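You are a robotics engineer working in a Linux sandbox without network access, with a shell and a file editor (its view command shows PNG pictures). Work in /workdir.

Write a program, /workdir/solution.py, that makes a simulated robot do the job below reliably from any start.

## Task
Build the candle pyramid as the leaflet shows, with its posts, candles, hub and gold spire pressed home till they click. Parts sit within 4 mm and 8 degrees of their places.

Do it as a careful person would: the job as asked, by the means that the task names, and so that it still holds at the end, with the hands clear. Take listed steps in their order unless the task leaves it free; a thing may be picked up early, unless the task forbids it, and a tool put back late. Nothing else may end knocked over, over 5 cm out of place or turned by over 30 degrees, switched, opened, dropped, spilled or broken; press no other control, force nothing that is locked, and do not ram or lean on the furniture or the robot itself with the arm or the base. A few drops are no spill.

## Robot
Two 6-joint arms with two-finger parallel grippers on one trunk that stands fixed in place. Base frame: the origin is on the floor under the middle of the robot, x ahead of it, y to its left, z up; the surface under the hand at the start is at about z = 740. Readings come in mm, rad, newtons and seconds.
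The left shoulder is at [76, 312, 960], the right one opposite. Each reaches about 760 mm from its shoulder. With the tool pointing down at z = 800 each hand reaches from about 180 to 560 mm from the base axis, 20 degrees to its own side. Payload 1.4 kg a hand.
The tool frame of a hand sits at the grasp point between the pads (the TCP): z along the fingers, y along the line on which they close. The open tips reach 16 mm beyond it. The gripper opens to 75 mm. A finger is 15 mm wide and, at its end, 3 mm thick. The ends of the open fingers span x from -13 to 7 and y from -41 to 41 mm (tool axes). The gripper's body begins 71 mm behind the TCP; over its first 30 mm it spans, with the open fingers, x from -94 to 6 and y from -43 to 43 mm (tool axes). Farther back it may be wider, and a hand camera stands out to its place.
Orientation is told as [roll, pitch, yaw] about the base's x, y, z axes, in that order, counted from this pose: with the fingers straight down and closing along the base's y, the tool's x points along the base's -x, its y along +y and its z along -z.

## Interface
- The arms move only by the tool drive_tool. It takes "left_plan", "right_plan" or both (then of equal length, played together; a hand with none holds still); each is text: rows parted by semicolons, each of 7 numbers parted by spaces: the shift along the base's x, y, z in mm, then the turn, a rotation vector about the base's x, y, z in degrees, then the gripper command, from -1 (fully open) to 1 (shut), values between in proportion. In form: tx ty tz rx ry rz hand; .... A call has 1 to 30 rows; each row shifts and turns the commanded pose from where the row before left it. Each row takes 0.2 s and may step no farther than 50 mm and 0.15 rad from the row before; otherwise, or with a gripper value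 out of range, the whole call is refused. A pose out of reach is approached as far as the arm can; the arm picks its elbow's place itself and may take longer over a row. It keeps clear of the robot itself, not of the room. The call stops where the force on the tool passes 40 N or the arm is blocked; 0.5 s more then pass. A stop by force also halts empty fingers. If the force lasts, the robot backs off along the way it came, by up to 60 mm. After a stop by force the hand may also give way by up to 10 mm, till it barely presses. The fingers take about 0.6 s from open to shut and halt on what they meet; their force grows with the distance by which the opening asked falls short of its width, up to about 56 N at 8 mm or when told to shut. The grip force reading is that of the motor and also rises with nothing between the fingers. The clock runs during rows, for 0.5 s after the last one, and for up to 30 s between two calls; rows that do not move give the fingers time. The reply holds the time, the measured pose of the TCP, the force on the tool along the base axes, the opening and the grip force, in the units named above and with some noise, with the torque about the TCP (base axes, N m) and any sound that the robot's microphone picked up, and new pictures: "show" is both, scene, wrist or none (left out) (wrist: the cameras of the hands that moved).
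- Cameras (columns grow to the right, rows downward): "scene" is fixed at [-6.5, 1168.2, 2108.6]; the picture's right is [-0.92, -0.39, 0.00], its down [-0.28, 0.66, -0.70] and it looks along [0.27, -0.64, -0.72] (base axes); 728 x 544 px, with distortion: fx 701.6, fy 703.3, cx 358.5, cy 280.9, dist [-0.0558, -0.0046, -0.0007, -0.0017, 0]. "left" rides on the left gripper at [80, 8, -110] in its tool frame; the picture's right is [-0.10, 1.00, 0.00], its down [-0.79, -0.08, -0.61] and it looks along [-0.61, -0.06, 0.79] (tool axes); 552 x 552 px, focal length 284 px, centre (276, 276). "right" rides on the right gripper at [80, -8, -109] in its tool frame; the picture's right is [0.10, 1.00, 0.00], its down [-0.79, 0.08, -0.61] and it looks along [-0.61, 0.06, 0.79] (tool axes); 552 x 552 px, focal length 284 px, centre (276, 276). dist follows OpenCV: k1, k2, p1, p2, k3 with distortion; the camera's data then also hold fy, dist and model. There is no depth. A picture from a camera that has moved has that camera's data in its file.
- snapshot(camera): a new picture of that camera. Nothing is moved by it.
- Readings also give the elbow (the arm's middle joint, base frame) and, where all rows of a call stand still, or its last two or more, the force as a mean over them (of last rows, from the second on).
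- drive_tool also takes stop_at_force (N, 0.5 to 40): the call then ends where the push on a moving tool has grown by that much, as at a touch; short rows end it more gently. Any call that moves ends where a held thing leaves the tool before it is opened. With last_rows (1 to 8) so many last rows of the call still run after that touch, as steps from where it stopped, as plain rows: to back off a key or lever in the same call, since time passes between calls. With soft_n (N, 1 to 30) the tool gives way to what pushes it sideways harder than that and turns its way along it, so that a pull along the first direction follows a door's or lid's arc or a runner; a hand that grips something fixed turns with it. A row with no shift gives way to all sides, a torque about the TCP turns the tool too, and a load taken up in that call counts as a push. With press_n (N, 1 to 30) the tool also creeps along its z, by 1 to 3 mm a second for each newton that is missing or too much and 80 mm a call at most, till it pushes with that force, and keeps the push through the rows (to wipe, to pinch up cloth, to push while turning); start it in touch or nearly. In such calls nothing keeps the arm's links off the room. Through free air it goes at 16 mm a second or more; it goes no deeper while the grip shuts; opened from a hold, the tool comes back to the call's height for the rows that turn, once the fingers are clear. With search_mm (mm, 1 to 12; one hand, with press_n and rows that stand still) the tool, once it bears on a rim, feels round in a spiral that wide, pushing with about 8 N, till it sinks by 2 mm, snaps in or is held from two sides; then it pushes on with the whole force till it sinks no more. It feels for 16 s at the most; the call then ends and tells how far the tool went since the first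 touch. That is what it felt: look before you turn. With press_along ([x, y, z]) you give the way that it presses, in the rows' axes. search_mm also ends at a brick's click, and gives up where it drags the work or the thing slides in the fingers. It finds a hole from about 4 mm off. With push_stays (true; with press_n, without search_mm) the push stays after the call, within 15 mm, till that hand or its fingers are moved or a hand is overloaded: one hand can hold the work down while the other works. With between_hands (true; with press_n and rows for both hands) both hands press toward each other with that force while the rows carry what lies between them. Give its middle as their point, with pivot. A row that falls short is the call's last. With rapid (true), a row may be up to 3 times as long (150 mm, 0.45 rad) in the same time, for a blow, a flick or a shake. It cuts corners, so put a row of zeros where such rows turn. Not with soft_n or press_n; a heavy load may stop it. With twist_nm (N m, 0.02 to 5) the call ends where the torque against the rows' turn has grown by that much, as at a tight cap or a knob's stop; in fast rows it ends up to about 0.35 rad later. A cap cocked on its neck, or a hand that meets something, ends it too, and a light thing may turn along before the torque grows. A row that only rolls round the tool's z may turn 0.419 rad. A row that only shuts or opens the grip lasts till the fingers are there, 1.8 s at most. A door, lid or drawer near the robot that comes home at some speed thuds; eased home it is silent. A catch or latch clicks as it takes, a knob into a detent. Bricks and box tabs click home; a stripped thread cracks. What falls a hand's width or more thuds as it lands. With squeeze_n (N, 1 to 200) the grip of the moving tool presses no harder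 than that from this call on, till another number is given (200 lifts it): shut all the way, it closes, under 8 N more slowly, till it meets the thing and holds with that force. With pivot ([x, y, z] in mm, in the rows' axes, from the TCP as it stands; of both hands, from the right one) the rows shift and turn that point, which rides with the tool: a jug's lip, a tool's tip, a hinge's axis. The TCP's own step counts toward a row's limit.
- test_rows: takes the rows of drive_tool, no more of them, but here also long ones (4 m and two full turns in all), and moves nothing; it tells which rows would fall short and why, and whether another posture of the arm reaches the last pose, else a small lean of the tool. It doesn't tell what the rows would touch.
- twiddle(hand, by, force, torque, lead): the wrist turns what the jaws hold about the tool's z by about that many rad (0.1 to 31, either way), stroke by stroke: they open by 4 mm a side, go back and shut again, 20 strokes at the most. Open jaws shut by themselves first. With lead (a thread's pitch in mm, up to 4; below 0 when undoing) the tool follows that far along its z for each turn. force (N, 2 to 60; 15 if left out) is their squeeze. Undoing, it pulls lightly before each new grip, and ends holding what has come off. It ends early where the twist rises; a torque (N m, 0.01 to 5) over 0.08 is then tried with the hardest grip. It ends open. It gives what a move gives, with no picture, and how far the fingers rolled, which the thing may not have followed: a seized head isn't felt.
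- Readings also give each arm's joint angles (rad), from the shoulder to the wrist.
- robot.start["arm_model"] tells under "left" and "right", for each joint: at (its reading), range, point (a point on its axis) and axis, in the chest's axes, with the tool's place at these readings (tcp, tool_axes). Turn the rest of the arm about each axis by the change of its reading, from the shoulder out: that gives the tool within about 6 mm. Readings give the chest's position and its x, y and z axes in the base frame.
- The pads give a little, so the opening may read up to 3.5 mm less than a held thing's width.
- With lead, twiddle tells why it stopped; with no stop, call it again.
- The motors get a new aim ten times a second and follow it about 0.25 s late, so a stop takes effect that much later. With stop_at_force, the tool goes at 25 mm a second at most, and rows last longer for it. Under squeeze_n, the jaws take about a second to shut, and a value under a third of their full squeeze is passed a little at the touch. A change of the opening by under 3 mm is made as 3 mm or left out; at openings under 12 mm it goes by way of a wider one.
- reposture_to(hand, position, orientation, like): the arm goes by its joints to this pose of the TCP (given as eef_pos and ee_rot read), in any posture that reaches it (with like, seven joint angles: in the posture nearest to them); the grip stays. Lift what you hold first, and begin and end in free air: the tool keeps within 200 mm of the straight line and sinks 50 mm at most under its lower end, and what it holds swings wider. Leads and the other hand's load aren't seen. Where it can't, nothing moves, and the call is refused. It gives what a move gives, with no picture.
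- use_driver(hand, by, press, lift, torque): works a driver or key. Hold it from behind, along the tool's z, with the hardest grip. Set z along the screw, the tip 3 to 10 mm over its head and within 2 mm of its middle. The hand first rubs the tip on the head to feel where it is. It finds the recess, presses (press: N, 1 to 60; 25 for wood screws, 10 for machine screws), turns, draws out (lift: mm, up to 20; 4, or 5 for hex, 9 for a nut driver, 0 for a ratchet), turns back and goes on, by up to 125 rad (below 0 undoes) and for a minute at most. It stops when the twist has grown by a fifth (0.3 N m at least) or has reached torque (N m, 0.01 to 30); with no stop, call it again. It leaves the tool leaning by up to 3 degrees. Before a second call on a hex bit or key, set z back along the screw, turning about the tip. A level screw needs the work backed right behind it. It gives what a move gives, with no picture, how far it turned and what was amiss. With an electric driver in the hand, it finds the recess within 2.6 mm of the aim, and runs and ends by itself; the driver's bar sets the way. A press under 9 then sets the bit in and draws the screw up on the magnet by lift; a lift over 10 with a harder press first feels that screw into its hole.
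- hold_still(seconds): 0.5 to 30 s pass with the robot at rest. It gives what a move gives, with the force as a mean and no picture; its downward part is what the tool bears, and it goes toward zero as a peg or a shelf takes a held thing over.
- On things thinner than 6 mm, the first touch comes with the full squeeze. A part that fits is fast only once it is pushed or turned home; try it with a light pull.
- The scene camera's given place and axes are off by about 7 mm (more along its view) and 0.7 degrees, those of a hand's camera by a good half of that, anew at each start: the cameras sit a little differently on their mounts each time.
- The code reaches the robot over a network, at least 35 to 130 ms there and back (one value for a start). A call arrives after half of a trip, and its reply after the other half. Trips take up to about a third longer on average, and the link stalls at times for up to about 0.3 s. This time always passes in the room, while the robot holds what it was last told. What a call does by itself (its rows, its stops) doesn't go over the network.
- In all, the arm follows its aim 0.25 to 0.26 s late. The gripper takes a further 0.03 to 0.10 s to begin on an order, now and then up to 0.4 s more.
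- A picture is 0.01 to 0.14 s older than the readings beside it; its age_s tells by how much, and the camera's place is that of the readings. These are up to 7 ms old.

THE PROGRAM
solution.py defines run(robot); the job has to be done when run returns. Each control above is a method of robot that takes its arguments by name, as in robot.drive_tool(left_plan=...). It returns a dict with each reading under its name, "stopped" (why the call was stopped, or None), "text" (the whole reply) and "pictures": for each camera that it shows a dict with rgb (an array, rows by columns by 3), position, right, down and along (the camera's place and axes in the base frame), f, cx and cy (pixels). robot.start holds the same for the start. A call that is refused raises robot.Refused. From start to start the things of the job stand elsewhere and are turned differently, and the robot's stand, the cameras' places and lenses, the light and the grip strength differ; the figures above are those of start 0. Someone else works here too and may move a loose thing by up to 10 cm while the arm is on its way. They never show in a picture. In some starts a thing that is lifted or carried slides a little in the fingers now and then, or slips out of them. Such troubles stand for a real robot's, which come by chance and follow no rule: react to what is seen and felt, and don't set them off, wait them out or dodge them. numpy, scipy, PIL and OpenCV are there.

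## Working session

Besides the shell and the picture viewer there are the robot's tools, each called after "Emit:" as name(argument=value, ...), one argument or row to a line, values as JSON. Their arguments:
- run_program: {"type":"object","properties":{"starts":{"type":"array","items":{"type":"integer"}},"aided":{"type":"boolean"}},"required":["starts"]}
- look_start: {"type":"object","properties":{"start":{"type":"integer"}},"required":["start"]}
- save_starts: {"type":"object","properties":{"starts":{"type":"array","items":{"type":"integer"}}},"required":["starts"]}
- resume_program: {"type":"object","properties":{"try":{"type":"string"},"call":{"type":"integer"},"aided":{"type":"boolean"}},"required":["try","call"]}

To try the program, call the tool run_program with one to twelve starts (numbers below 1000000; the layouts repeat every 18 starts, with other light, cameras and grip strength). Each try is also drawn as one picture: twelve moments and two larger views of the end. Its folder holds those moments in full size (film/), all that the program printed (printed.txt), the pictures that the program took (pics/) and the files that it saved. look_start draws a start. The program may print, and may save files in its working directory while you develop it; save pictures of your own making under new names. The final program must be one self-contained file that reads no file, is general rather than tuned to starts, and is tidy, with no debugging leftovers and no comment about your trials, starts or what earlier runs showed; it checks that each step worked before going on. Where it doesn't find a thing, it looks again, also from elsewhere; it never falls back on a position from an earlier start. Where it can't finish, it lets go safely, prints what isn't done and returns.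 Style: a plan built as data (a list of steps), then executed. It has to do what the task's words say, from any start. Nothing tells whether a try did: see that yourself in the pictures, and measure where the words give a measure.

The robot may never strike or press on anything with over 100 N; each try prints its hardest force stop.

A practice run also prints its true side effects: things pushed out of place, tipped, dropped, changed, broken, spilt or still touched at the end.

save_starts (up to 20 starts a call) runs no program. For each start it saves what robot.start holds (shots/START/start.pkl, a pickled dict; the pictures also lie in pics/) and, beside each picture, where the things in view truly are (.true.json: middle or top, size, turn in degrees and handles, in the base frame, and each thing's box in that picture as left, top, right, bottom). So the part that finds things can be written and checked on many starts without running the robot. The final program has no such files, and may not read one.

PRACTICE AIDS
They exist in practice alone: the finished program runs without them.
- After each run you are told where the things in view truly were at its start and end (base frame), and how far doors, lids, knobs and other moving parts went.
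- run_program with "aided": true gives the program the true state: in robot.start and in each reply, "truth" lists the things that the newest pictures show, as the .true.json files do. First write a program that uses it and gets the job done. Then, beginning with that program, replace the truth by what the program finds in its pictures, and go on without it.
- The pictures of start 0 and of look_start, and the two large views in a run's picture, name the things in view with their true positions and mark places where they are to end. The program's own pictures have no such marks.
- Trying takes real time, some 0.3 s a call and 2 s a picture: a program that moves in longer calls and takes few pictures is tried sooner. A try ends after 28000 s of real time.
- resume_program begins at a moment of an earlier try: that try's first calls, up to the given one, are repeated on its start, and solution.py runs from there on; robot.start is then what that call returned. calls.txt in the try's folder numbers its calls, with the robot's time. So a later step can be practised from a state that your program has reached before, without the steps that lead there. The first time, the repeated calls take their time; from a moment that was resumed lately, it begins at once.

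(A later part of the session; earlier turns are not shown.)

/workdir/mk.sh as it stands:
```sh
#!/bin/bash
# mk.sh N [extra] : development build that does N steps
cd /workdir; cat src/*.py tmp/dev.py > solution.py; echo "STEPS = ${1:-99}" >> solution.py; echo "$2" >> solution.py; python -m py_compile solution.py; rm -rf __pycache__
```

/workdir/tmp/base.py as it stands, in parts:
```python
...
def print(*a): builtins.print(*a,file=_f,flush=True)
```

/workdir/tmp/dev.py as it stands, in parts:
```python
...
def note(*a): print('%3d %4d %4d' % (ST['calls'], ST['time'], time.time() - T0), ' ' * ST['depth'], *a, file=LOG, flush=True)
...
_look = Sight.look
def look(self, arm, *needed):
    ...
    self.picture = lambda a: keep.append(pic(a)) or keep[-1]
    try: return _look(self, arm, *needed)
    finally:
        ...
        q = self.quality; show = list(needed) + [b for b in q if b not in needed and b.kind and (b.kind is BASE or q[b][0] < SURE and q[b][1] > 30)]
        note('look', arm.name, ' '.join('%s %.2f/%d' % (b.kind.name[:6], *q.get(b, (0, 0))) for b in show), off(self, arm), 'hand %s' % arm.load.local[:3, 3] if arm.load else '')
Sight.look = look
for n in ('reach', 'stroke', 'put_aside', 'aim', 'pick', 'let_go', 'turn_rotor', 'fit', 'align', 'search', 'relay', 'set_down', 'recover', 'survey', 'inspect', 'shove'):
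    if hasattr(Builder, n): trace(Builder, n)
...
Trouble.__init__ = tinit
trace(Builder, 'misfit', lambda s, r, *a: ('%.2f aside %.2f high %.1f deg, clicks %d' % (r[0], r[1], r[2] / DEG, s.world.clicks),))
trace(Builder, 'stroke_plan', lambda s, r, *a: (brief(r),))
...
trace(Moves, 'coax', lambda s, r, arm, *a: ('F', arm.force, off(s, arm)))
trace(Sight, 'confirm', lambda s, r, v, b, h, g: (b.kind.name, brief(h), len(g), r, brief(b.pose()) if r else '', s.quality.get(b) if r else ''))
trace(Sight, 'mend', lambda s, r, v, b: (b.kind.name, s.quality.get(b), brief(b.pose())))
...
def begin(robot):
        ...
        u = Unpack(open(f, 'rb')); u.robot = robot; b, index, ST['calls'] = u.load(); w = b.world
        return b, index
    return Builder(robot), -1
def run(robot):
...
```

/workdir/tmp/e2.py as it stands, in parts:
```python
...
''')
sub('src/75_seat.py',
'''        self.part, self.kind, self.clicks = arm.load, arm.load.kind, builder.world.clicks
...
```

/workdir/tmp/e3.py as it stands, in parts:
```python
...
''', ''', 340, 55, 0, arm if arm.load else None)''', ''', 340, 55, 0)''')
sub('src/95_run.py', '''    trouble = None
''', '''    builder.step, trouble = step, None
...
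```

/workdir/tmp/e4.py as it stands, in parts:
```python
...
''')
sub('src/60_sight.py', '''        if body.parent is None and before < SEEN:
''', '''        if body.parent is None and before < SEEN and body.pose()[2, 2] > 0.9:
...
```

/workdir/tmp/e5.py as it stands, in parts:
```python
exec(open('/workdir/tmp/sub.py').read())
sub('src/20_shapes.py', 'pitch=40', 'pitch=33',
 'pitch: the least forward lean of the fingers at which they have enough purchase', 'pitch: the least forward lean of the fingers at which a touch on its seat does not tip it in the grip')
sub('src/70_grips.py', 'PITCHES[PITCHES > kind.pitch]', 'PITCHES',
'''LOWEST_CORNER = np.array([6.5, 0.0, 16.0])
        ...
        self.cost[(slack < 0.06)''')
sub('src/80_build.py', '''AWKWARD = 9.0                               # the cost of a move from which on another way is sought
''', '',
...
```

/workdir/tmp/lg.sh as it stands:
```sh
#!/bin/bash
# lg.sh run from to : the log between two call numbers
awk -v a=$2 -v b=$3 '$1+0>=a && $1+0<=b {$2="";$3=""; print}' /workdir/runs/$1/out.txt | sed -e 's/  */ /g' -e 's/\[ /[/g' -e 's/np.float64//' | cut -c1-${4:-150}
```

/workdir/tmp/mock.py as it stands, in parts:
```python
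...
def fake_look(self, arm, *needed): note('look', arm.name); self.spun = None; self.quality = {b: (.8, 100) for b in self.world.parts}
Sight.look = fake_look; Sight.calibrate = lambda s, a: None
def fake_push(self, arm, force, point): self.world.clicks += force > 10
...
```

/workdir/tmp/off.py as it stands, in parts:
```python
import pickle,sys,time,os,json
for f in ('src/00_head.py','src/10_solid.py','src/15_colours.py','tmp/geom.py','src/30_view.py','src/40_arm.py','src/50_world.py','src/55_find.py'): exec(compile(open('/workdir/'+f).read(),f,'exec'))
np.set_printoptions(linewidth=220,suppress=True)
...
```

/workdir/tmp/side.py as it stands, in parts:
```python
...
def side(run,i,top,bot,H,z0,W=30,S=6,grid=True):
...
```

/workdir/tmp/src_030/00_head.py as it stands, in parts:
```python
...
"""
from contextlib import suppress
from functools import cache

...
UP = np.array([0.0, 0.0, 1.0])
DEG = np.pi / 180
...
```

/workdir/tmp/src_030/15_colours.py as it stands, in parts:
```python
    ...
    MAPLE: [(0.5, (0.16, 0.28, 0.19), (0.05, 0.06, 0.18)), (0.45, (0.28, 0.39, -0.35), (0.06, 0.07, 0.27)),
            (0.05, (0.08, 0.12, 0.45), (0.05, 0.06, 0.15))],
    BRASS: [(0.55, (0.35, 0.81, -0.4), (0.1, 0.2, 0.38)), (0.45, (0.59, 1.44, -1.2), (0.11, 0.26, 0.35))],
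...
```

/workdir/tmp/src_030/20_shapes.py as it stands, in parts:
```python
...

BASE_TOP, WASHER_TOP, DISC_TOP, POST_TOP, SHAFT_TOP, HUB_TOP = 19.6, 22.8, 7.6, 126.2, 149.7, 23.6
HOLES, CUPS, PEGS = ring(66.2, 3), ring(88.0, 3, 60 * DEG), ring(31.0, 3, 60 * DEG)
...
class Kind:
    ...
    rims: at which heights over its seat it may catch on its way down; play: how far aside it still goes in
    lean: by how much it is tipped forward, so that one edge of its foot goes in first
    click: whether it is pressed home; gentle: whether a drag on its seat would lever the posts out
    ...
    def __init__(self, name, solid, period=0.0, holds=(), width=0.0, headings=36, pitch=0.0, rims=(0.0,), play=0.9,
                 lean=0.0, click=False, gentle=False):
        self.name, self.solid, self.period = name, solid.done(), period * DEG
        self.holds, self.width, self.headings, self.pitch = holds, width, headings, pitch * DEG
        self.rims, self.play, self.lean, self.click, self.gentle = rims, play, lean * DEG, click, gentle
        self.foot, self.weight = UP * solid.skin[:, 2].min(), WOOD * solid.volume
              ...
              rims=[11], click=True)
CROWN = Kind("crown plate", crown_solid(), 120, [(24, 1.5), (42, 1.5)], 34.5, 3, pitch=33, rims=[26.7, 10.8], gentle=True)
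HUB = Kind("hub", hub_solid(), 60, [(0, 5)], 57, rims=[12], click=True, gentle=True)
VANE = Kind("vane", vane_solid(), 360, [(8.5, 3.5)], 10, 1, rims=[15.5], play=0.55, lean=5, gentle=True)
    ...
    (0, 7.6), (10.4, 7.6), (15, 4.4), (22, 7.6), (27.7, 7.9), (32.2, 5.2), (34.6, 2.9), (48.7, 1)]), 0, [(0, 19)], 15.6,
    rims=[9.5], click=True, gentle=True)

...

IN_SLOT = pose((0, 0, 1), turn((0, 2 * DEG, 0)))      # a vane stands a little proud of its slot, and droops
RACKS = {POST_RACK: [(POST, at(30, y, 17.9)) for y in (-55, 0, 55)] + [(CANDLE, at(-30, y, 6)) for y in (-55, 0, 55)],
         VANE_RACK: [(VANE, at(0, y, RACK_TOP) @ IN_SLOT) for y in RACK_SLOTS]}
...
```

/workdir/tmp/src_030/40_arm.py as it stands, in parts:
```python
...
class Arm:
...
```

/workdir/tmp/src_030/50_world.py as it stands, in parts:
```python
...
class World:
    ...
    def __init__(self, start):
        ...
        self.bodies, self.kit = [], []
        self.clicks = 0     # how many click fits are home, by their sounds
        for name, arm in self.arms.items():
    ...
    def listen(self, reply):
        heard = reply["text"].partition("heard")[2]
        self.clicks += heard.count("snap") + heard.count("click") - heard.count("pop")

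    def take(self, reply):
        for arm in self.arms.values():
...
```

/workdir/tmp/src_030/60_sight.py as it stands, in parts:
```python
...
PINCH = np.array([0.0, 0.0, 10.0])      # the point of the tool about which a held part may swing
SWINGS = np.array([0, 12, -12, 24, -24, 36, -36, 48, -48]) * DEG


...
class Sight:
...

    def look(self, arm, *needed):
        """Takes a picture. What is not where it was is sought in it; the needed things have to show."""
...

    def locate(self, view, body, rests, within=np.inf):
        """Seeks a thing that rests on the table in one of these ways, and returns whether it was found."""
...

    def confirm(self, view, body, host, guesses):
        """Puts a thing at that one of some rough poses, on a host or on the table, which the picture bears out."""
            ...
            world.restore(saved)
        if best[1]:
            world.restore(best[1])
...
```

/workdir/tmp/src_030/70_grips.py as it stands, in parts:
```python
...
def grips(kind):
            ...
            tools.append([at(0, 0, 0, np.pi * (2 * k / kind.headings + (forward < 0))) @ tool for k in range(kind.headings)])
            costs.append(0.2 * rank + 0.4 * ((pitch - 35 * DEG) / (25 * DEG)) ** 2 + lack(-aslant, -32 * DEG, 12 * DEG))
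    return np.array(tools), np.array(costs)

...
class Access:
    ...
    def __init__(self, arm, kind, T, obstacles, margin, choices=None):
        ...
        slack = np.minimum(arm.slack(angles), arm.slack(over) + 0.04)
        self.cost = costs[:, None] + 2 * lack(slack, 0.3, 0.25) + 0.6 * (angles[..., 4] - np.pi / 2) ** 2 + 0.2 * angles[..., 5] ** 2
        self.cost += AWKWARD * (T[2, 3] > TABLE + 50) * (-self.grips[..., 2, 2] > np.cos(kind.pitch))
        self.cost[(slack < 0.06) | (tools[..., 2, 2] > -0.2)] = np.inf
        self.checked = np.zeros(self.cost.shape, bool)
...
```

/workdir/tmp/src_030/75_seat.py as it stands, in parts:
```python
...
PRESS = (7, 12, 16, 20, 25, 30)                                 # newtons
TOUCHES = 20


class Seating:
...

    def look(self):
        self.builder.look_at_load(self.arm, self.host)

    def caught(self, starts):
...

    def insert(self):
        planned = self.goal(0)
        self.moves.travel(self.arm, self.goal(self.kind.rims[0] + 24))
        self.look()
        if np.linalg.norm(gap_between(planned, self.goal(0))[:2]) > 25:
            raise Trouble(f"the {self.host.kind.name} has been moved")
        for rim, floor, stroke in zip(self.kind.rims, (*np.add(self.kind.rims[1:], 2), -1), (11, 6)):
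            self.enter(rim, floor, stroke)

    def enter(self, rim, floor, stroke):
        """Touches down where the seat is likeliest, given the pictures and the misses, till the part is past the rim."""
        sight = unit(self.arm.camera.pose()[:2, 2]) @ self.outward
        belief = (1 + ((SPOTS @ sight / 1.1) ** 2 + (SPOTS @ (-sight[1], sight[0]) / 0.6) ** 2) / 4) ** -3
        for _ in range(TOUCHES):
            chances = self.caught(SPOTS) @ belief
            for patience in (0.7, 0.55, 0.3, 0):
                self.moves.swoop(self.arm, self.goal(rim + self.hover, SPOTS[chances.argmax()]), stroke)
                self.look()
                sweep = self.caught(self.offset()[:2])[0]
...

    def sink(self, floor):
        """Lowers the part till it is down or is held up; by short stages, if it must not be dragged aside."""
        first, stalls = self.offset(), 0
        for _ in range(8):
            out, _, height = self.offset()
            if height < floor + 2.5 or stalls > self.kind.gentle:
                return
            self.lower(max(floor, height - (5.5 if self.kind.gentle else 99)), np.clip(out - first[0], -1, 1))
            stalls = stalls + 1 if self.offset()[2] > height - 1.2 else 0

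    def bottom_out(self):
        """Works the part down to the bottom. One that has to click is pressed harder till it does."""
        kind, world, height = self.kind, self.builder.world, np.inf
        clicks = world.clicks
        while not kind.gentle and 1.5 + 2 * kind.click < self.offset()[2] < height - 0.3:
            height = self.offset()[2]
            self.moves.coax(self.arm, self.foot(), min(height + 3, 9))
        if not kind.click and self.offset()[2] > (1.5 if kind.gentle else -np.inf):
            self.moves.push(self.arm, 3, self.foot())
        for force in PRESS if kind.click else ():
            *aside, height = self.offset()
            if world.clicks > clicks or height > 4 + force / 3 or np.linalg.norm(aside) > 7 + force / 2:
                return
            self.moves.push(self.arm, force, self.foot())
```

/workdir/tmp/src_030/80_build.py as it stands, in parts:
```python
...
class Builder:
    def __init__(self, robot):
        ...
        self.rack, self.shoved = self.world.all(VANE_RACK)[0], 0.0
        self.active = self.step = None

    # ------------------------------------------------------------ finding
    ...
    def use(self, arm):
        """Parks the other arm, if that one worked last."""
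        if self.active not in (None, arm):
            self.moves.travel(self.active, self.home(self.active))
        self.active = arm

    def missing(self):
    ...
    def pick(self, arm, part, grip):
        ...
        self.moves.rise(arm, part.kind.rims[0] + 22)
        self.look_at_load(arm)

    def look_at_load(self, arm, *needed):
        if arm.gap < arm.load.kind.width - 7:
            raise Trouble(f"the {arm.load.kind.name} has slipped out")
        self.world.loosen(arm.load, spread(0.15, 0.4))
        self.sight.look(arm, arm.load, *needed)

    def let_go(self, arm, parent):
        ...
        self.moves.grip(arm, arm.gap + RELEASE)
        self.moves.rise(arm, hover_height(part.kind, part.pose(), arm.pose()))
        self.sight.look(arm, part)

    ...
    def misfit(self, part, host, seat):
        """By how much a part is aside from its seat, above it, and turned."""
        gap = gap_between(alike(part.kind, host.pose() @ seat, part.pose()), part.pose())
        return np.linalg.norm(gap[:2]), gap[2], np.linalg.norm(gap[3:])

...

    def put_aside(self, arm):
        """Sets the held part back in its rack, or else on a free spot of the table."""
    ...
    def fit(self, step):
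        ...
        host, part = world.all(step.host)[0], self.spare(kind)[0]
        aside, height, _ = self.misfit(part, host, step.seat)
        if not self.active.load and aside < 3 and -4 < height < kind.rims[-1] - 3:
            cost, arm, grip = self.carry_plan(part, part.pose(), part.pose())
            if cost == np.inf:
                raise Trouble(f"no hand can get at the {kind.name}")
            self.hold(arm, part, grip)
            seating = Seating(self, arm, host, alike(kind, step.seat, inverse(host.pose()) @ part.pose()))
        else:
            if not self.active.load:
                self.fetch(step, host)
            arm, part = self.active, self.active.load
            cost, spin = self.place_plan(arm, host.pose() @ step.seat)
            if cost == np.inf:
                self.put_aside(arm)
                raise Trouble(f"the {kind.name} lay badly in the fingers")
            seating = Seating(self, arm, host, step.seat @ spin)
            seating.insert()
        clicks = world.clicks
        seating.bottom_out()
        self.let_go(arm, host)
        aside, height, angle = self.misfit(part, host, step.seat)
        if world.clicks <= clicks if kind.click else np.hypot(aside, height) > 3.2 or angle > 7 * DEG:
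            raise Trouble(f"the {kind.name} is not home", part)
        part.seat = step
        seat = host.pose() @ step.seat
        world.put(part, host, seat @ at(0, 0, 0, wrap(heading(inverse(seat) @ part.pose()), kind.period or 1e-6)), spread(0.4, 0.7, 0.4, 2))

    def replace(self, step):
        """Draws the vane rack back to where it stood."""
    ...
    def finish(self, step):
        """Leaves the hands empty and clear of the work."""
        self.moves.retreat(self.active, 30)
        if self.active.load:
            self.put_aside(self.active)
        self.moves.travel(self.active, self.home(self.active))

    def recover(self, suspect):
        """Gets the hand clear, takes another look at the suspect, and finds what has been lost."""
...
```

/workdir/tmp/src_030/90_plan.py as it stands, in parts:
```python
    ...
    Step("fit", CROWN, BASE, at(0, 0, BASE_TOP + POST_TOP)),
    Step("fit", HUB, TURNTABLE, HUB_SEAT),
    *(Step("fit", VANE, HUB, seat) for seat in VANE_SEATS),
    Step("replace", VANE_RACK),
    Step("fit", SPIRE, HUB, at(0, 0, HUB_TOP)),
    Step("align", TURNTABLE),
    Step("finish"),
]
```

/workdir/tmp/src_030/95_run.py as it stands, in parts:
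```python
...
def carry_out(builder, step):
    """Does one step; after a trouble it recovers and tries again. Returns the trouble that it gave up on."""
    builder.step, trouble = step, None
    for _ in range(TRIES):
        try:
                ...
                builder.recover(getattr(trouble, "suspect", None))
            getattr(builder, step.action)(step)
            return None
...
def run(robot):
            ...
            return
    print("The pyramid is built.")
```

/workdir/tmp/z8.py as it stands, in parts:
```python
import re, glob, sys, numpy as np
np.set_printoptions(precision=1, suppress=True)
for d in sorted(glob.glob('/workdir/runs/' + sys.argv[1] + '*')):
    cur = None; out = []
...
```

```bash
cd /workdir && bash tmp/lg.sh 030_start202 383 425 140 | sed -e 's/<[^>]*>//' -e 's/hand \[.*//'; bash tmp/lg.sh 030_start209 706 720 140 | sed -e 's/<[^>]*>//' -e 's/hand \[.*//'
```

```text
383 travel right  [0.43 -0.56 2.52] q3 1.15
384 look right crown 0.67/152 base 0.79/82 OFF [-1.08 2.06 53.9 ] tilt 0.4 
384 enter 26.70 12.80 11
386 mend crown plate ((0.6447415702969395), 128) 
386 look right crown 0.64/128 base 0.78/84 OFF [2.01 -3.46 38.4 ] tilt 11.1 
388 look right crown 0.65/122 base 0.78/68 OFF [-1.1 0.94 27.21] tilt 0.4 
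390 look right crown 0.65/133 base 0.78/66 OFF [-1.68 0.83 29.62] tilt 0.3 
391 line  err [0.22 -0.03 0.19] F [0.5 0.4 0.3] OFF [-1.46 0.73 22.87] tilt 0.3
391 sink 12.80
392 line  err [-0.01 0.27 0.1 ] F [0. -0.4 0.2] OFF [-1.41 0.93 17.52] tilt 0.4
393 line  err [-0.15 0.3 -0.12] F [0.8 0.5 0.5] OFF [-1.44 1.27 12.68] tilt 0.4
393 enter 10.80 -1 6
395 look right crown 0.65/121 base 0.77/82 OFF [-0.24 0.49 12.35] tilt 0.3 
396 !! heard: pop
396 line  err [0.46 0.6 1.5 ] F [0.6 -0.1 -0.3] OFF [0.5 0.8 8.27] tilt 0.2
396 sink -1
397 line  err [0.08 0.08 2.04] F [-0.7 -0.6 2.6] OFF [0.59 0.81 4.82] tilt 0.2
398 !! heard: pop, pop
398 line  err [2.35 0.87 3.95] F [0.4 0.7 1.8] OFF [3.2 0.42 3.08] tilt 0.5
399 line  err [2.55 1.63 4.62] F [0.5 -0.2 2. ] OFF [5.48 0.56 3.43] tilt 1.2
400 line  err [2.67 0.34 5.56] F [-2.4 -1.2 4.8] OFF [7.21 -0.5 4.35] tilt 1.9
400 bottom_out
401 push 3 F [-2.9 -1.5 4.7] gap 35.4 OFF [6.72 -0.46 3.81] tilt 1.7
401 let_go right base
402 !! heard: snap / stopped in row 3 (right hand): the held thing left the tool; the commanded pose is now the measured one
402 TROUBLE the right arm stopped short
402 relax F [0. 0.8 -0.6] OFF [9.48 -2.95 8.67] tilt 2.7
403 grip 7.50 gap 8.1 F [1.02 0.59 0.41]
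404 line  err [-1.38 -1.46 -1.83] F [-0.6 -0.4 -0.8]
405 mend crown plate ((0.1998214227385146), 145) 
405 TROUBLE the crown plate does not show where it should
405 look right crown 0.20/145 base 0.89/20 candle 0.43/37
405 recover crown plate
406 relax F [-0.4 0.4 0. ]
407 line  err [0.36 0.5 2.12] F [-0.1 0.1 -1. ]
408 travel right  [1.13 0.45 -1.74] q3 0.90
409 look right base 0.58/163 crown 0.17/103
409 search
410 travel right  [1.15 0.18 1.11] q3 1.09
411 look right base 0.65/188
411 confirm crown plate base 17 True  ((0.6418525500133033), 75)
411 fit fit the crown plate
411 misfit 2.02 aside -0.02 high 0.9 deg, clicks 4
411 reach right crown plate  48.50
412 travel right  [-1.13 -0.23 -1.71] q3 1.37
413 look right crown 0.67/136 base 0.79/72
414 line  err [-0.44 0.39 1.15] F [1.2 0.1 1.1]
415 look right crown 0.64/131 base 0.76/90
416 line  err [1.04 0.14 1.45] F [1.5 0.7 1.2]
417 !! heard: pop
417 grip 0.00 gap 38.7 F [-0.58 -0.4 1.12]
417 seating
417 bottom_out
417 let_go right base
418 relax F [-0.5 -0.5 -0.6] OFF [-0.62 1.07 0.03] tilt 0.6
419 grip 46.20 gap 45.9 F [0.05 -0.28 -0.14]
420 line  err [0.43 0.33 0.75] F [-0.1 0.3 -0.6]
421 look right crown 0.62/137 base 0.77/58
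421 misfit 1.59 aside 0.04 high 0.9 deg, clicks 3
422 CHECKPOINT before step 13 call 422 real 2371 s
422 === STEP 13 fit the hub
422 fit fit the hub
422 misfit 358.24 aside -172.24 high 3.5 deg, clicks 3
422 pick right hub 
422 reach right hub  71.00
423 travel right  [2.02 -0.9 -0.84] q3 1.81
424 look right hub 0.83/152 base 0.67/52
425 line  err [1.06 -1.41 -0.09] F [0. 1.5 -0.1]
706 line  err [-0.34 0.22 -1.49] F [-0.9 -0.8 -0.4] OFF [-0.64 -0.42 4.01] tilt 0.8
706 sink -1
707 line  err [1.76 1.36 3.69] F [1. -0.6 1.5] OFF [1.89 -0.11 2.78] tilt 1.4
708 line  err [0.37 0.54 4.17] F [1.2 0.8 1.3] OFF [2.01 0.12 3.3 ] tilt 2.3
709 line  err [1.61 0.86 3.76] F [-0.1 -1.4 3.1] OFF [3.26 0.03 2.88] tilt 3.0
709 bottom_out
710 push 7 F [-1. -0.5 8.3] gap 14.4 OFF [2.03 -0.63 -0.02] tilt 2.6
711 push 12 F [-1.3 -1.4 14.7] gap 14.4 OFF [1.77 -0.38 -2.09] tilt 2.7
712 !! heard: snap, pop, pop
712 push 16 F [-1.9 -1. 17.8] gap 14.4 OFF [2.2 -0. -4.42] tilt 2.8
713 !! heard: pop
713 push 20 F [-2.4 -1.4 16.7] gap 14.4 OFF [3.18 0.65 -4.45] tilt 3.0
714 !! heard: snap
714 push 25 F [-4.3 -1.9 17.6] gap 14.4 OFF [4.18 1.46 -4.76] tilt 3.1
715 push 30 F [-3.6 -2.3 18.6] gap 14.4 OFF [4.98 1.32 -4.89] tilt 3.5
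715 let_go right hub
716 relax F [-0.1 0. 0.4] OFF [6.73 2.32 0.91] tilt 4.3
717 grip 21.90 gap 21.2 F [-0.37 -0.51 0.07]
718 line  err [-0.02 0.21 -0.26] F [2.1 -0.4 -0.2]
719 best_spin 0
719 look right spire 0.67/34
719 misfit 4.89 aside -1.54 high 3.8 deg, clicks 6
719 TROUBLE the spire is not home
719 recover spire
720 relax F [0.4 -0.3 -0.2]
```

```bash
cd /workdir && cat tmp/z6.py tmp/ck.py; bash tmp/lg.sh 030_start201 128 160 150; grep -n "about" src/*.py | grep loosen
```

```text
exec(open('/workdir/tmp/ck.py').read())
f = sorted(glob.glob('/workdir/runs/029_start5/ck_*.pkl'))[0]; b = load(f); w = b.world
for x in (300, 450, 500, 620):
    print(x, [round(float(b.nearer(np.array([x, y])).slack(b.nearer(np.array([x, y])).angles_for(viewpoint(b.nearer(np.array([x, y])), np.array([x, y, z]), 340, 55, 0)))), 2) for z in (740, 860) for y in (-480, -300, -50, 50, 300)])
import time
for kind, seat in ((FIR, at(470, -10, 770)), (TOADSTOOL, at(470, -10, 770)), (CANDLE, at(420, 20, 761)), (POST, at(420, 20, 760)), (SPIRE, at(470, -40, 936)), (TURNTABLE, at(460, -37, 763))):
    p = w.all(kind)[0]; L = lying(kind); print(kind.name, L[0][:3, 2:].T.round(2))
    for spot in ((330, 60), (600, -150)):
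        t = time.time(); out = []
        for T in L[::2]:
            c, arm, g = b.carry_plan(p, shifted(T, (*spot, TABLE)), seat); out.append('  - ' if c == np.inf else '%s%3.1f' % (arm.name[0], c))
        print('  ', spot, ' '.join(out), '%.0fs' % (time.time() - t))
exec(open('/workdir/tmp/lib.py').read()); exec(open('/workdir/src/90_plan.py').read())
_d = open('/workdir/tmp/dev.py').read(); exec(_d[_d.index('class Pack('):_d.index('def key(')])
def load(f):
    u = Unpack(open(f, 'rb')); u.robot = None; return u.load()[0]
128 line <455.6 -14.2 864.6 p37 h-77> err [-0.41 -0.6 -0.29] F [-1.43 0.92 -0.21]
129 relax F [0.5 -0.4 -1. ]
130 grip 18.20 gap 17.7 F [0.23 -0.05 0.11]
131 line <454.6 -15.2 960.6 p36 h-76> err [0.06 1.6 -1.73] F [-1. 0.5 -1.1]
132 best_spin 0
132 look left turnta 0.85/152 base 0.84/108
132 pick right fir <-2.5 -7.0 20.5 p44 h70>
132 reach right fir <-2.5 -7.0 20.5 p44 h70> 38.00
133 travel left <285.0 330.0 1000.0 p14 h0> [2.45 -1.09 -3.77] q3 1.95
134 travel right <272.7 141.8 830.0 p44 h70> [-0.62 0.46 3.93] q3 1.92
135 look right fir 0.85/71
136 line <271.6 141.5 774.5 p44 h70> err [-1.05 -1.25 0.97] F [0.3 0.3 1.1]
137 look right fir 0.84/67
138 line <271.3 141.6 760.5 p44 h70> err [0.16 0.5 0.42] F [-0.2 -1.5 1.3]
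139 grip 0.00 gap 21.7 F [0.03 -1. 0.54]
140 line <272.0 143.8 791.0 p44 h70> err [0.2 -0.05 0.18] F [0.5 0.4 -1.8]
141 look right fir 0.57/56 hand [10.97 0.01 18.6 ]
141 seating
142 !! stopped in row 16 (right hand): the held thing left the tool; the commanded pose is now the measured one
142 TROUBLE the right arm stopped short
142 recover None
143 relax F [-0.4 0.2 0.1] OFF [-2.76 2.02 33.21] tilt 0.2
144 grip 30 gap 30.0 F [0.25 0.06 0.08]
145 line <425.7 -44.5 874.5 p44 h38> err [-1.45 -0.03 -0.19] F [0.4 -0.7 -0.5]
146 travel right <356.4 -86.6 1003.4 p17 h35> [0.56 -0.2 1.52] q3 1.42
147 look right base 0.72/202
147 confirm fir turntable 2 False
147 confirm fir None 1 False
147 confirm fir None 4 False
147 search
148 travel right <410.0 -72.0 949.0 p10 h15> [-2.26 1.53 3.6 ] q3 1.13
149 look right base 0.65/238
149 confirm fir turntable 2 False
149 confirm fir None 1 False
149 confirm fir None 4 False
150 travel right <292.7 -81.5 948.9 p10 h24> [-0.73 -1.16 -3.84] q3 1.72
151 look right base 0.82/158
151 confirm fir turntable 2 False
151 confirm fir None 1 False
151 confirm fir None 4 False
152 travel right <285.0 -330.0 1000.0 p14 h0> [2.02 0.66 0.42] q3 1.93
153 travel left <406.6 70.3 948.3 p10 h-15> [5.41 -0.32 -1.09] q3 1.15
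154 look left base 0.79/222
154 confirm fir turntable 2 False
154 confirm fir None 0 False
154 confirm fir None 4 True <427.8 -66.6 753.8 p79 h24> ((0.6352741867235535), 15)
154 fit fit the fir
154 misfit 26.52 aside -16.39 high 100.7 deg, clicks 0
154 aim fit the fir
154 turn_rotor -1.36 0.19
154 relay <432.5 -40.5 770.2 p0 h-76>
154 TROUBLE no hand can bring the fir to its seat
154 recover None
155 relax F [-1.3 0.5 0.5]
156 line <414.6 70.3 998.2 p10 h-15> err [4.86 -2.56 -2.41] F [-3.9 1.8 -3.3]
156 search
156 fit fit the fir
156 misfit 26.52 aside -16.39 high 100.7 deg, clicks 0
156 aim fit the fir
156 turn_rotor -1.36 0.19
156 relay <432.5 -40.5 770.2 p0 h-76>
156 TROUBLE no hand can bring the fir to its seat
156 recover None
157 relax F [-2. 1.5 -1.2]
158 line <383.1 91.7 1027.8 p12 h-16> err [3.87 -2.91 -4.27] F [-0.3 -0.9 -1.4]
158 search
158 fit fit the fir
158 misfit 26.52 aside -16.39 high 100.7 deg, clicks 0
158 aim fit the fir
158 turn_rotor -1.36 0.19
158 relay <432.5 -40.5 770.2 p0 h-76>
158 TROUBLE no hand can bring the fir to its seat
158 recover None
159 relax F [-1.7 1.3 -1.5]
160 line <348.5 113.8 1055.2 p13 h-16> err [5.5 -3.29 -4.06] F [0.8 -0.9 1. ]
160 search
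160 fit fit the fir
160 misfit 26.52 aside -16.39 high 100.7 deg, clicks 0
160 aim fit the fir
160 turn_rotor -1.36 0.19
160 relay <432.5 -40.5 770.2 p0 h-76>
160 TROUBLE no hand can bring the fir to its seat
160 GAVE UP
src/50_world.py:82:    def loosen(self, body, deviations, about=None):
```

```bash
cd /workdir && cat > tmp/e31.py <<'EOF'
exec(open('/workdir/tmp/sub.py').read())
sub('src/00_head.py', 'from contextlib import suppress\n', 'import re\nfrom contextlib import suppress\n')
sub('src/15_colours.py', '''            (0.05, (0.08, 0.12, 0.45), (0.05, 0.06, 0.15))],''',
    '''            (0.05, (0.08, 0.12, 0.45), (0.05, 0.06, 0.15)), (0.08, (0.06, 0.04, 0.43), (0.04, 0.04, 0.14))],''')
sub('src/20_shapes.py', '7.6, 126.2, 149.7', '7.6, 125.8, 149.7',
    '''    lean: by how much it is tipped''', '''    floor: how far over its seat the fingers aim to bring it, before it is let go or pressed
    lean: by how much it is tipped''',
    '''                 lean=0.0, click=False, gentle=False):''', '''                 floor=-1.0, lean=0.0, click=False, gentle=False):''',
    '''        self.rims, self.play, self.lean, self.click, self.gentle = rims, play, lean * DEG, click, gentle''',
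    '''        self.rims, self.play, self.floor, self.lean = rims, play, floor, lean * DEG
        self.click, self.gentle = click, gentle''',
    '''pitch=33, rims=[26.7, 10.8], gentle=True)''', '''pitch=33, rims=[26.9, 11.2],
             floor=3, gentle=True)''',
    '''57, rims=[12], click=True''', '''57, rims=[12], floor=1.5, click=True''',
    '''    rims=[9.5], click=True''', '''    rims=[9.5], floor=1.5, click=True''',
    '''
IN_SLOT =''', '''
# A spot that the shut fingers press on, and where such spots lie on the crown plate: next to the posts.
SPOT = Kind("spot", Solid().lathe(WALNUT, [(-1, 1), (0, 1)]), 0, [(0, 0)])
OVER_POSTS = [at(*spot, 10) for spot in ring(56, 3)]

IN_SLOT =''')
sub('src/50_world.py', '''        self.clicks = 0     # how many click fits are home, by their sounds''',
    '''        self.clicks = [0]   # how many click fits were home when the step began, and after each sound since''',
    '''    def loosen(self, body, deviations, about=None):
        """Makes a body's pose less certain; it may turn about a point of its parent."""
        A = adjoint(pose((0, 0, 0) if about is None else about - body.local[:3, 3]))''',
    '''    def loosen(self, body, deviations, frame=None):
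        """Makes a body's pose less certain; the deviations may be told in some frame on its parent."""
        A = np.eye(6) if frame is None else adjoint(shifted(frame, -body.local[:3, 3]))''',
    '''        heard = reply["text"].partition("heard")[2]
        self.clicks += heard.count("snap") + heard.count("click") - heard.count("pop")
''', '''        """A click fit snaps when it goes home, and pops when it is levered out."""
        for sound in re.findall("snap|click|pop", reply["text"].partition("heard")[2]):
            self.clicks.append(self.clicks[-1] + (-1 if sound == "pop" else 1))

    def clicked(self):
        return max(self.clicks) > self.clicks[0]

    def popped(self):
        """Whether a part that was home is so no longer."""
        return self.clicks[-1] < max(*self.clicks, sum(body.kind.click for body in self.kit if body.seat))
''')
sub('src/60_sight.py', '''SWINGS = np.array([0, 12, -12, 24, -24, 36, -36, 48, -48]) * DEG
''', '''SWINGS = [pose(PINCH, turn((0, angle * DEG, 0))) @ pose(-PINCH) for angle in (0, 12, -12, 24, -24, 36, -36, 48, -48)]
SLIDES = (8, 16, 24, 32, 40)            # by how much it may slide down
''')
between('src/60_sight.py', '    def look(self, arm, *needed):', '    def locate(', '''    def observe(self, arm):
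        """Takes a picture and fits all parts to it. A rotor that has been touched may have turned far."""
        world, view = self.world, self.picture(arm)
        for body in world.parts:
            if body.parent is None:
                world.loosen(body, spread(0.1, 0, 0, 0.05))
        saved = world.save()
        self.refine(view)
        if self.spun and abs(spin := self.best_spin(view, self.spun, 45 * DEG)) > 3 * DEG:
            local = self.spun.local @ at(0, 0, 0, spin)
            world.restore(saved)
            self.spun.local = local
            self.refine(view)
        return view

    def look(self, arm, *needed):
        """Takes a picture. What is not where it was is sought in it; the needed things have to show."""
        world, view, self.spun = self.world, self.observe(arm), None
        for body in [body for body in world.parts if not body.seat and (body.parent is None or body in needed)]:
            share, count = merit(self.quality, [body])
            if share < SURE and count >= (10 if body in needed else 40):
                self.mend(view, body)
        for body in needed:
            if merit(self.quality, world.family(body.chain()[-1]) if body.seat else [body])[0] < SEEN:
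                raise Trouble(f"the {body.kind.name} does not show where it should", body)
        return view

    def watch(self, arm, part):
        """Looks from the side at a part in the other hand, whose own camera cannot tell how it leans."""
        if isinstance(part.parent, Arm):
            self.world.loosen(part, np.array([0, 0, 0, 0, 4 * DEG, 0]), pose(PINCH))
        view = self.observe(arm)
        share, count = merit(self.quality, [part])
        if share < SURE and count >= 25:
            self.mend(view, part)

    def mend(self, view, body):
        """Tries whether a body that matches poorly has slipped a little, has swung or slid in the fingers, or has been moved."""
        family, old = self.world.family(body), body.pose()
        share, count = merit(self.quality, family)
        guesses = [old]
        if isinstance(body.parent, Arm):
            guesses = [body.parent.pose() @ swing @ body.local for swing in SWINGS] + [shifted(old, -UP * way) for way in SLIDES]
        if self.confirm(view, body, body.parent, guesses, max(FOUND, share + 0.1), 0.9 * share * count):
            return
        if body.parent is None and share < SEEN and old[2, 2] > 0.9:
            rests = [at(0, 0, 0, heading(old) + k * 9 * DEG) for k in range(-5, 6)] if len(family) > 1 else standing(body.kind)
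            self.locate(view, body, rests, within=140)

''')
between('src/60_sight.py', '    def confirm(', '        if best[1]:', '''    def confirm(self, view, body, host, guesses, least_share=FOUND, least_edges=8):
        """Puts a thing at that one of some rough poses, on a host or on the table, which the picture bears out."""
        world, family = self.world, self.world.family(body)
        saved, best = world.save(), (0, None)
        for rank, T in enumerate(guesses):
            world.put(body, host, T, spread(2.5, 4)) if host else world.put_as_seen(body, T, view)
            world.fit(view, family)
            if body.kind in (HUB, TURNTABLE) and len(family) == 1:
                body.local = body.local @ at(0, 0, 0, self.best_spin(view, body, body.kind.period / 2))
                world.loosen(body, spread(0, 0, 0, 3), body.local)
            share, count = merit(world.fit(view, family), family)
            if share > least_share and share * count > least_edges and share - 0.003 * rank > best[0]:
                best = share - 0.003 * rank, world.save()
            world.restore(saved)
''')
sub('src/70_grips.py', '''lack(-aslant, -32 * DEG, 12 * DEG))''', '''lack(-aslant, -32 * DEG, 12 * DEG)
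                         + (kind.click and kind.gentle) * lack(-pitch, -37 * DEG, 9 * DEG))''',
    '''        self.cost = costs[:, None] + 2 * lack(slack, 0.3, 0.25) + 0.6 * (angles[..., 4] - np.pi / 2) ** 2 + 0.2 * angles[..., 5] ** 2
''', '''        self.cost = costs[:, None] + 2 * lack(slack, 0.3, 0.25) + lack(slack, 0.08, 0.03)
        self.cost += 0.6 * (angles[..., 4] - np.pi / 2) ** 2 + 0.2 * angles[..., 5] ** 2
''', '(slack < 0.06)', '(slack < 0)')
sub('src/75_seat.py', '''    def look(self):
        self.builder.look_at_load(self.arm, self.host)
''', '''    def look(self, slide=0.0):
        self.builder.look_at_load(self.arm, slide, self.host)
''')
between('src/75_seat.py', '    def insert(self):', '        for _ in range(TOUCHES):', '''    def insert(self):
        kind, planned = self.kind, self.goal(0)
        self.moves.travel(self.arm, self.goal(kind.rims[0] + 24))
        if kind.gentle:
            self.builder.stand_by((self.host.pose() @ self.seat)[:3, 3] + UP * kind.rims[0])
        self.look(SLIDE)
        if np.linalg.norm(gap_between(planned, self.goal(0))[:2]) > 25:
            raise Trouble(f"the {self.host.kind.name} has been moved")
        if kind.gentle:
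            self.moves.swoop(self.arm, self.goal(kind.rims[0] + 16), 8)
        for rim, floor, stroke in zip(kind.rims, (*np.add(kind.rims[1:], 2), kind.floor), (11, 6)):
            self.enter(rim, floor, stroke)

    def enter(self, rim, floor, stroke):
        """Touches down where the seat is likeliest, given the pictures and the misses, till the part is past the rim."""
        sight, depth = unit(self.arm.camera.pose()[:2, 2]) @ self.outward, 0.75 if self.builder.watcher else 1.1
        belief = (1 + ((SPOTS @ sight / depth) ** 2 + (SPOTS @ (-sight[1], sight[0]) / 0.6) ** 2) / 4) ** -3
''')
between('src/75_seat.py', '    def sink(self, floor):', None, '''    def sink(self, floor):
        """Lowers the part till it is down or is held up; by short stages, if it must not be dragged aside."""
        first, stalls, gentle = self.offset(), 0, self.kind.gentle
        for _ in range(8):
            out, _, height = self.offset()
            if height < floor + 2.5 or stalls > gentle or gentle and out > max(first[0], 0) + 2:
                return
            self.lower(max(floor, height - (5.5 if gentle else 99)), np.clip(out - first[0], -1, 1))
            stalls = stalls + 1 if self.offset()[2] > height - 1.2 else 0

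    def bottom_out(self):
        """Works the part down to the bottom. One that has to click is pressed harder till it does."""
        kind, world, height = self.kind, self.builder.world, np.inf
        while not world.clicked() and kind.floor + 2.5 + 2 * kind.click < self.offset()[2] < height - 0.3:
            height = self.offset()[2]
            if kind.gentle:
                self.moves.push(self.arm, 3, self.foot())
            else:
                self.moves.coax(self.arm, self.foot(), min(height + 3, 9))
        if not kind.click and not kind.gentle:
            self.moves.push(self.arm, 3, self.foot())
        for force in PRESS if kind.click else ():
            *aside, height = self.offset()
            if world.clicked() or world.popped() or height > 4 + force / 3 or np.linalg.norm(aside) > 7 + force / 2:
                return
            self.moves.push(self.arm, force, self.foot())
''')
sub('src/75_seat.py', 'TOUCHES = 20\n', 'SLIDE = 2.5                                                     # how far a part may slide in the fingers on its way\nTOUCHES = 20\n')
sub('src/80_build.py', '''        self.active = self.step = None
''', '''        self.active = self.watcher = self.step = None

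    def begin(self, step):
        self.step, self.world.clicks = step, self.world.clicks[-1:]
''', '''        """Parks the other arm, if that one worked last."""
        if self.active not in (None, arm):
            self.moves.travel(self.active, self.home(self.active))
        self.active = arm
''', '''        """Parks the other arm, if that one is still out."""
        other = self.world.arms[OTHER_HAND[arm.name]]
        if other in (self.active, self.watcher):
            self.moves.travel(other, self.home(other))
        self.active, self.watcher = arm, None

    def stand_by(self, target):
        """Brings the idle hand to where its camera sees a point from the side."""
        arm = self.world.arms[OTHER_HAND[self.active.name]]
        for distance in (290, 330, 370, 410):
            tool = viewpoint(arm, target, distance, 20)
            if arm.slack(arm.angles_for(tool)) > 0.05:
                with suppress(Trouble):
                    self.watcher = arm
                    return self.moves.travel(arm, tool)

    def look(self, arm, part, *needed):
        if self.watcher:
            self.sight.watch(self.watcher, part)
        self.sight.look(arm, part, *needed)
''', '''        self.look_at_load(arm)

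    def look_at_load(self, arm, *needed):''', '''        self.look_at_load(arm, SLIDE)

    def look_at_load(self, arm, slide, *needed):''',
'''        self.world.loosen(arm.load, spread(0.15, 0.4))
        self.sight.look(arm, arm.load, *needed)''', '''        self.world.loosen(arm.load, spread(0.15, 0.4, 0.15 + slide), arm.load.local)
        self.look(arm, arm.load, *needed)''',
'''        self.moves.rise(arm, hover_height(part.kind, part.pose(), arm.pose()))
        self.sight.look(arm, part)''', '''        self.moves.rise(arm, hover_height(part.kind, part.pose(), arm.pose()))
        self.look(arm, part)''',
'''            self.look_at_load(arm)
        self.moves.swoop''', '''            self.look_at_load(arm, SLIDE)
        self.moves.swoop''',
'''above it, and turned."""
        gap = gap_between(alike(part.kind, host.pose() @ seat, part.pose()), part.pose())
        return np.linalg.norm(gap[:2]), gap[2], np.linalg.norm(gap[3:])''', '''above it, and tilted."""
        gap = gap_between(alike(part.kind, host.pose() @ seat, part.pose()), part.pose())
        return np.linalg.norm(gap[:2]), gap[2], np.linalg.norm(gap[3:5])''',
'''        aside, height, _ = self.misfit(part, host, step.seat)
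        if not self.active.load and aside < 3 and -4 < height < kind.rims[-1] - 3:
            cost, arm, grip = self.carry_plan(part, part.pose(), part.pose())
            if cost == np.inf:
                raise Trouble(f"no hand can get at the {kind.name}")
            self.hold(arm, part, grip)
            seating = Seating(self, arm, host, alike(kind, step.seat, inverse(host.pose()) @ part.pose()))
        else:
            if not self.active.load:
                self.fetch(step, host)
            arm, part = self.active, self.active.load
            cost, spin = self.place_plan(arm, host.pose() @ step.seat)
            if cost == np.inf:
                self.put_aside(arm)
                raise Trouble(f"the {kind.name} lay badly in the fingers")
            seating = Seating(self, arm, host, step.seat @ spin)
            seating.insert()
        clicks = world.clicks
        seating.bottom_out()
        self.let_go(arm, host)
        aside, height, angle = self.misfit(part, host, step.seat)
        if world.clicks <= clicks if kind.click else np.hypot(aside, height) > 3.2 or angle > 7 * DEG:
            raise Trouble(f"the {kind.name} is not home", part)
        part.seat = step
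        seat = host.pose() @ step.seat
        world.put(part, host, seat @ at(0, 0, 0, wrap(heading(inverse(seat) @ part.pose()), kind.period or 1e-6)), spread(0.4, 0.7, 0.4, 2))
''', '''        aside, height, tilt = self.misfit(part, host, step.seat)
        if self.active.load or aside > 6 or not -6 < height < kind.rims[-1] - 3 or tilt > 20 * DEG:
            part = self.bring(step, host)
        elif not self.is_home(part, host, step.seat):
            self.press_down(part, host, step.seat)
        if not self.is_home(part, host, step.seat):
            raise Trouble(f"the {kind.name} is not home", part)
        part.seat, seat = step, host.pose() @ step.seat
        spin = wrap(heading(inverse(seat) @ part.pose()), kind.period or 1e-6)
        world.put(part, host, seat @ at(0, 0, 0, spin), spread(0.15, 0.1, 0.3, 2) if kind.click else spread(0.4, 0.7, 0.4, 2))

    def secure(self, step):
        """If a post has been levered out of its fit, presses on the crown plate over one post after the other."""
        crown = self.world.all(step.kind)[0]
        for spot in OVER_POSTS:
            if self.world.popped():
                self.press_on(crown, spot)
        if self.world.popped():
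            raise Trouble("a post is not home")
''',
'''    def put_aside(self, arm):''', '''    def bring(self, step, host):
        """Sets the held part, or else one that is fetched, in the step's seat. Returns that part."""
        if not self.active.load:
            self.fetch(step, host)
        arm, part = self.active, self.active.load
        cost, spin = self.place_plan(arm, host.pose() @ step.seat)
        if cost == np.inf:
            self.put_aside(arm)
            raise Trouble(f"the {part.kind.name} lay badly in the fingers")
        seating = Seating(self, arm, host, step.seat @ spin)
        seating.insert()
        seating.bottom_out()
        self.let_go(arm, host)
        return part

    def press_down(self, part, host, seat):
        """Takes hold of a part that is in its seat but not at the bottom of it, and works it down."""
        cost, arm, grip = self.carry_plan(part, part.pose(), part.pose())
        if cost == np.inf:
            raise Trouble(f"no hand can get at the {part.kind.name}")
        self.hold(arm, part, grip)
        Seating(self, arm, host, alike(part.kind, seat, inverse(host.pose()) @ part.pose())).bottom_out()
        self.let_go(arm, host)

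    def press_on(self, part, spot):
        """Presses on a spot of a part with the shut fingers, harder and harder till something snaps."""
        world, moves, obstacles = self.world, self.moves, self.obstacles(part)
        cost, grip, arm = cheapest((*Access(arm, SPOT, part.pose() @ spot, obstacles, 0).best(), arm) for arm in self.arms)
        if cost == np.inf:
            return
        self.use(arm)
        arm.opening, sounds = 0.0, len(world.clicks)
        moves.travel(arm, part.pose() @ spot @ at(0, 0, 20) @ grip)
        self.sight.look(arm, part)
        moves.swoop(arm, part.pose() @ spot @ at(0, 0, 3) @ grip, 10)
        moves.line(arm, shifted(arm.pose(), -UP * 5), stride=2, free=False)
        for force in PRESS[:-1]:
            if len(world.clicks) == sounds:
                moves.push(arm, force, LOWEST_CORNER)
        moves.relax(arm)
        moves.rise(arm, 15)

    def is_home(self, part, host, seat):
        aside, height, tilt = self.misfit(part, host, seat)
        return self.world.clicked() if part.kind.click else np.hypot(aside, height) < 3.2 and tilt < 15 * DEG

    def put_aside(self, arm):''',
'''        self.moves.retreat(self.active, 30)
''', '''        self.moves.retreat(self.active, 30)
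        self.use(self.active)
''')
sub('src/90_plan.py', '''    Step("fit", HUB, TURNTABLE, HUB_SEAT),
''', '''    Step("secure", CROWN),
    Step("fit", HUB, TURNTABLE, HUB_SEAT),
    Step("secure", CROWN),
''', '''    Step("align", TURNTABLE),
''', '''    Step("align", TURNTABLE),
    Step("secure", CROWN),
''')
sub('src/95_run.py', '''    builder.step, trouble = step, None
''', '''    builder.begin(step)
    trouble = None
''')
EOF
python tmp/e31.py && cat tmp/lib.py && grep -n "clicks" tmp/dev.py tmp/mock.py | cut -c1-60
```

```text
import pickle,sys,time,os,json,glob
for f in sorted(glob.glob('/workdir/src/[0-8]*.py')): exec(compile(open(f).read(),f,'exec'))
np.set_printoptions(linewidth=220,suppress=True,precision=2)
NAMES={'pyramid base':BASE,'turntable':TURNTABLE,'little fir':FIR,'little toadstool':TOADSTOOL,'crown plate':CROWN,'fan vane':VANE,'turned post':POST,'red candle':CANDLE,'fan hub':HUB}
def shot(k):
    d=pickle.load(open(f'/workdir/shots/{k}/start.pkl','rb')); d['truth']=[t for c in ('scene','left','right') for t in json.load(open(f'/workdir/shots/{k}/pics/000_{c}.true.json'))['things']]; return d
def draw(v,bodies,sc=2,flip=True):
    im=cv2.resize(v.rgb.astype('u1')[:,:,::-1],None,fx=sc,fy=sc,interpolation=cv2.INTER_CUBIC)
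    for b in bodies:
        s,T=b if isinstance(b,tuple) else (b.solid,b.pose())
        for p in v.outline(s,T)[1]:
            q=((p+.5)*sc-.5)*16; cv2.circle(im,tuple(int(x) for x in q),int(6*min(sc,2)),(255,0,255),-1,cv2.LINE_AA,4)
    return im[::-1,::-1].copy() if flip else im
tmp/dev.py:77:trace(Builder, 'misfit', lambda s, r, *a: ('%.
tmp/mock.py:34:def fake_push(self, arm, force, point): self.
```

```bash
cd /workdir && cat > tmp/e32.py <<'EOF'
exec(open('/workdir/tmp/sub.py').read())
sub('src/50_world.py', '''        self.clicks = [0]   # how many click fits were home when the step began, and after each sound since''',
    '''        self.clicks = self.popped = 0       # by the sounds: how many click fits have gone home, and how many are out again''')
between('src/50_world.py', '        """A click fit snaps when', '    def take(self, reply):', '''        """A click fit snaps when it goes home, pops when it is levered out, and snaps again when it is back."""
        for sound in re.findall("snap|click|pop", reply["text"].partition("heard")[2]):
            if sound == "pop":
                self.popped += 1
            elif self.popped:
                self.popped -= 1
            else:
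                self.clicks += 1

    def clicked(self):
        """Whether the part that is being fitted has clicked."""
        return self.clicks > sum(body.kind.click for body in self.kit if body.seat)

''')
sub('src/75_seat.py', 'world.popped()', 'world.popped')
sub('src/80_build.py', '''
    def begin(self, step):
        self.step, self.world.clicks = step, self.world.clicks[-1:]
''', '', '''        arm.opening, sounds = 0.0, len(world.clicks)''', '''        arm.opening, popped = 0.0, world.popped''',
 'if len(world.clicks) == sounds:', 'if world.popped == popped:')
between('src/80_build.py', '    def secure(self, step):', '    def replace(', '')
sub('src/80_build.py', '''    def recover(self, suspect):''', '''    def secure(self):
        """If a post has been levered out of its fit, presses on the crown plate over one post after the other."""
        crown = self.world.all(CROWN)[0]
        for spot in OVER_POSTS:
            if self.world.popped and crown.seat and not self.active.load:
                self.press_on(crown, spot)

    def recover(self, suspect):''')
sub('src/90_plan.py', '''    Step("secure", CROWN),
    Step("fit", HUB, TURNTABLE, HUB_SEAT),
    Step("secure", CROWN),
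''', '''    Step("fit", HUB, TURNTABLE, HUB_SEAT),
''', '''    Step("secure", CROWN),
    Step("finish")''', '''    Step("finish")''')
sub('src/95_run.py', '''    builder.begin(step)
    trouble = None
''', '''    builder.step, trouble = step, None
''', '''            getattr(builder, step.action)(step)''', '''            builder.secure()
            getattr(builder, step.action)(step)''',
'''    print("The pyramid is built.")''', '''    print("Not done: a post is not home." if builder.world.popped else "The pyramid is built.")''')
sub('tmp/dev.py', "'inspect', 'shove')", "'press_on', 'press_down', 'stand_by', 'shove')",
 "lambda s, r, v, b, h, g: (b.kind.name", "lambda s, r, v, b, h, g, *a: (b.kind.name",
 "'%.2f aside %.2f high %.1f deg, clicks %d' % (r[0], r[1], r[2] / DEG, s.world.clicks)", "'%.2f aside %.2f high %.1f deg, clicks %d popped %d' % (r[0], r[1], r[2] / DEG, s.world.clicks, s.world.popped)",
 """        return b, index
""", """        if not hasattr(b, 'watcher'):
            b.watcher = None; seated = sum(x.kind.click for x in w.kit if x.seat); w.clicks, w.popped = seated, seated - w.clicks
        return b, index
""",
 "def look(self, arm, *needed):\n    pic = self.picture", "def look(self, arm, *needed, f=_look):\n    pic = self.picture",
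 "try: return _look(self, arm, *needed)", "try: return f(self, arm, *needed)",
 "note('look', arm.name, ' '.join(", "arm = arm if f is _look else self.world.arms[OTHER_HAND[arm.name]]\n        note('look' if f is _look else 'WATCH', arm.name, ' '.join(",
 "Sight.look = look\n", "Sight.look = look; _watch = Sight.watch; Sight.watch = lambda s, a, p: look(s, a, p, f=_watch)\n")
sub('tmp/mock.py', "Sight.look = fake_look;", "Sight.look = Sight.watch = fake_look;")
EOF
python tmp/e32.py && ./mk.sh 99 "MAX_TROUBLES=18; MAX_CALLS=1100" && timeout 550 python tmp/mock.py 3; grep -h "TROUBLE\|stand_by\|Trace\|Error" -A1 /tmp/mock/out.txt | cut -c1-150 | head -40
```

```text
3 calls 357 time 708.0999999999998 real 67.7574679851532
177  332   58   stand_by 
178  335   58    travel left <346.5 61.7 1008.4 p52 h-38> [ 0.01  0.02 -0.01] q3 2.15
--
196  369   59   stand_by 
197  371   59    travel left <346.5 61.7 1020.6 p52 h-38> [ 0.    0.03 -0.02] q3 2.10
--
211  399   60   stand_by 
212  401   60    travel left <356.3 72.7 1048.7 p52 h-36> [-0.    0.03 -0.02] q3 1.99
--
234  447   61   stand_by 
235  449   61    travel left <356.3 72.7 1048.7 p52 h-36> [-0.01  0.03 -0.02] q3 1.99
--
257  496   62   stand_by 
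258  499   62    travel left <356.3 72.7 1048.7 p52 h-36> [-0.01  0.03 -0.02] q3 1.99
--
280  546   63   stand_by 
281  548   63    travel left <356.3 72.7 1048.7 p52 h-36> [-0.01  0.04 -0.02] q3 1.99
--
302  595   65   stand_by 
303  598   65    travel left <356.3 72.7 1048.7 p52 h-36> [-0.01  0.04 -0.02] q3 1.99
--
324  644   66   stand_by 
325  647   66    travel left <356.3 72.7 1048.7 p52 h-36> [-0.02  0.04 -0.02] q3 1.99
--
341  678   67   stand_by 
342  681   67    travel left <346.5 61.7 1041.7 p52 h-38> [-0.02  0.04 -0.03] q3 2.02
```

```bash
cd /workdir && ./mk.sh 2 "MAX_TROUBLES=6; MAX_CALLS=620"; grep -n "^42[0-3]\|^ *42[0-3]" runs/030_start210/calls.txt | head -5 | cut -c1-120
```

```text
420:420 707.2 s drive_tool
421:421 707.3 s snapshot
422:422 708.6 s drive_tool
423:423 713.5 s drive_tool
```

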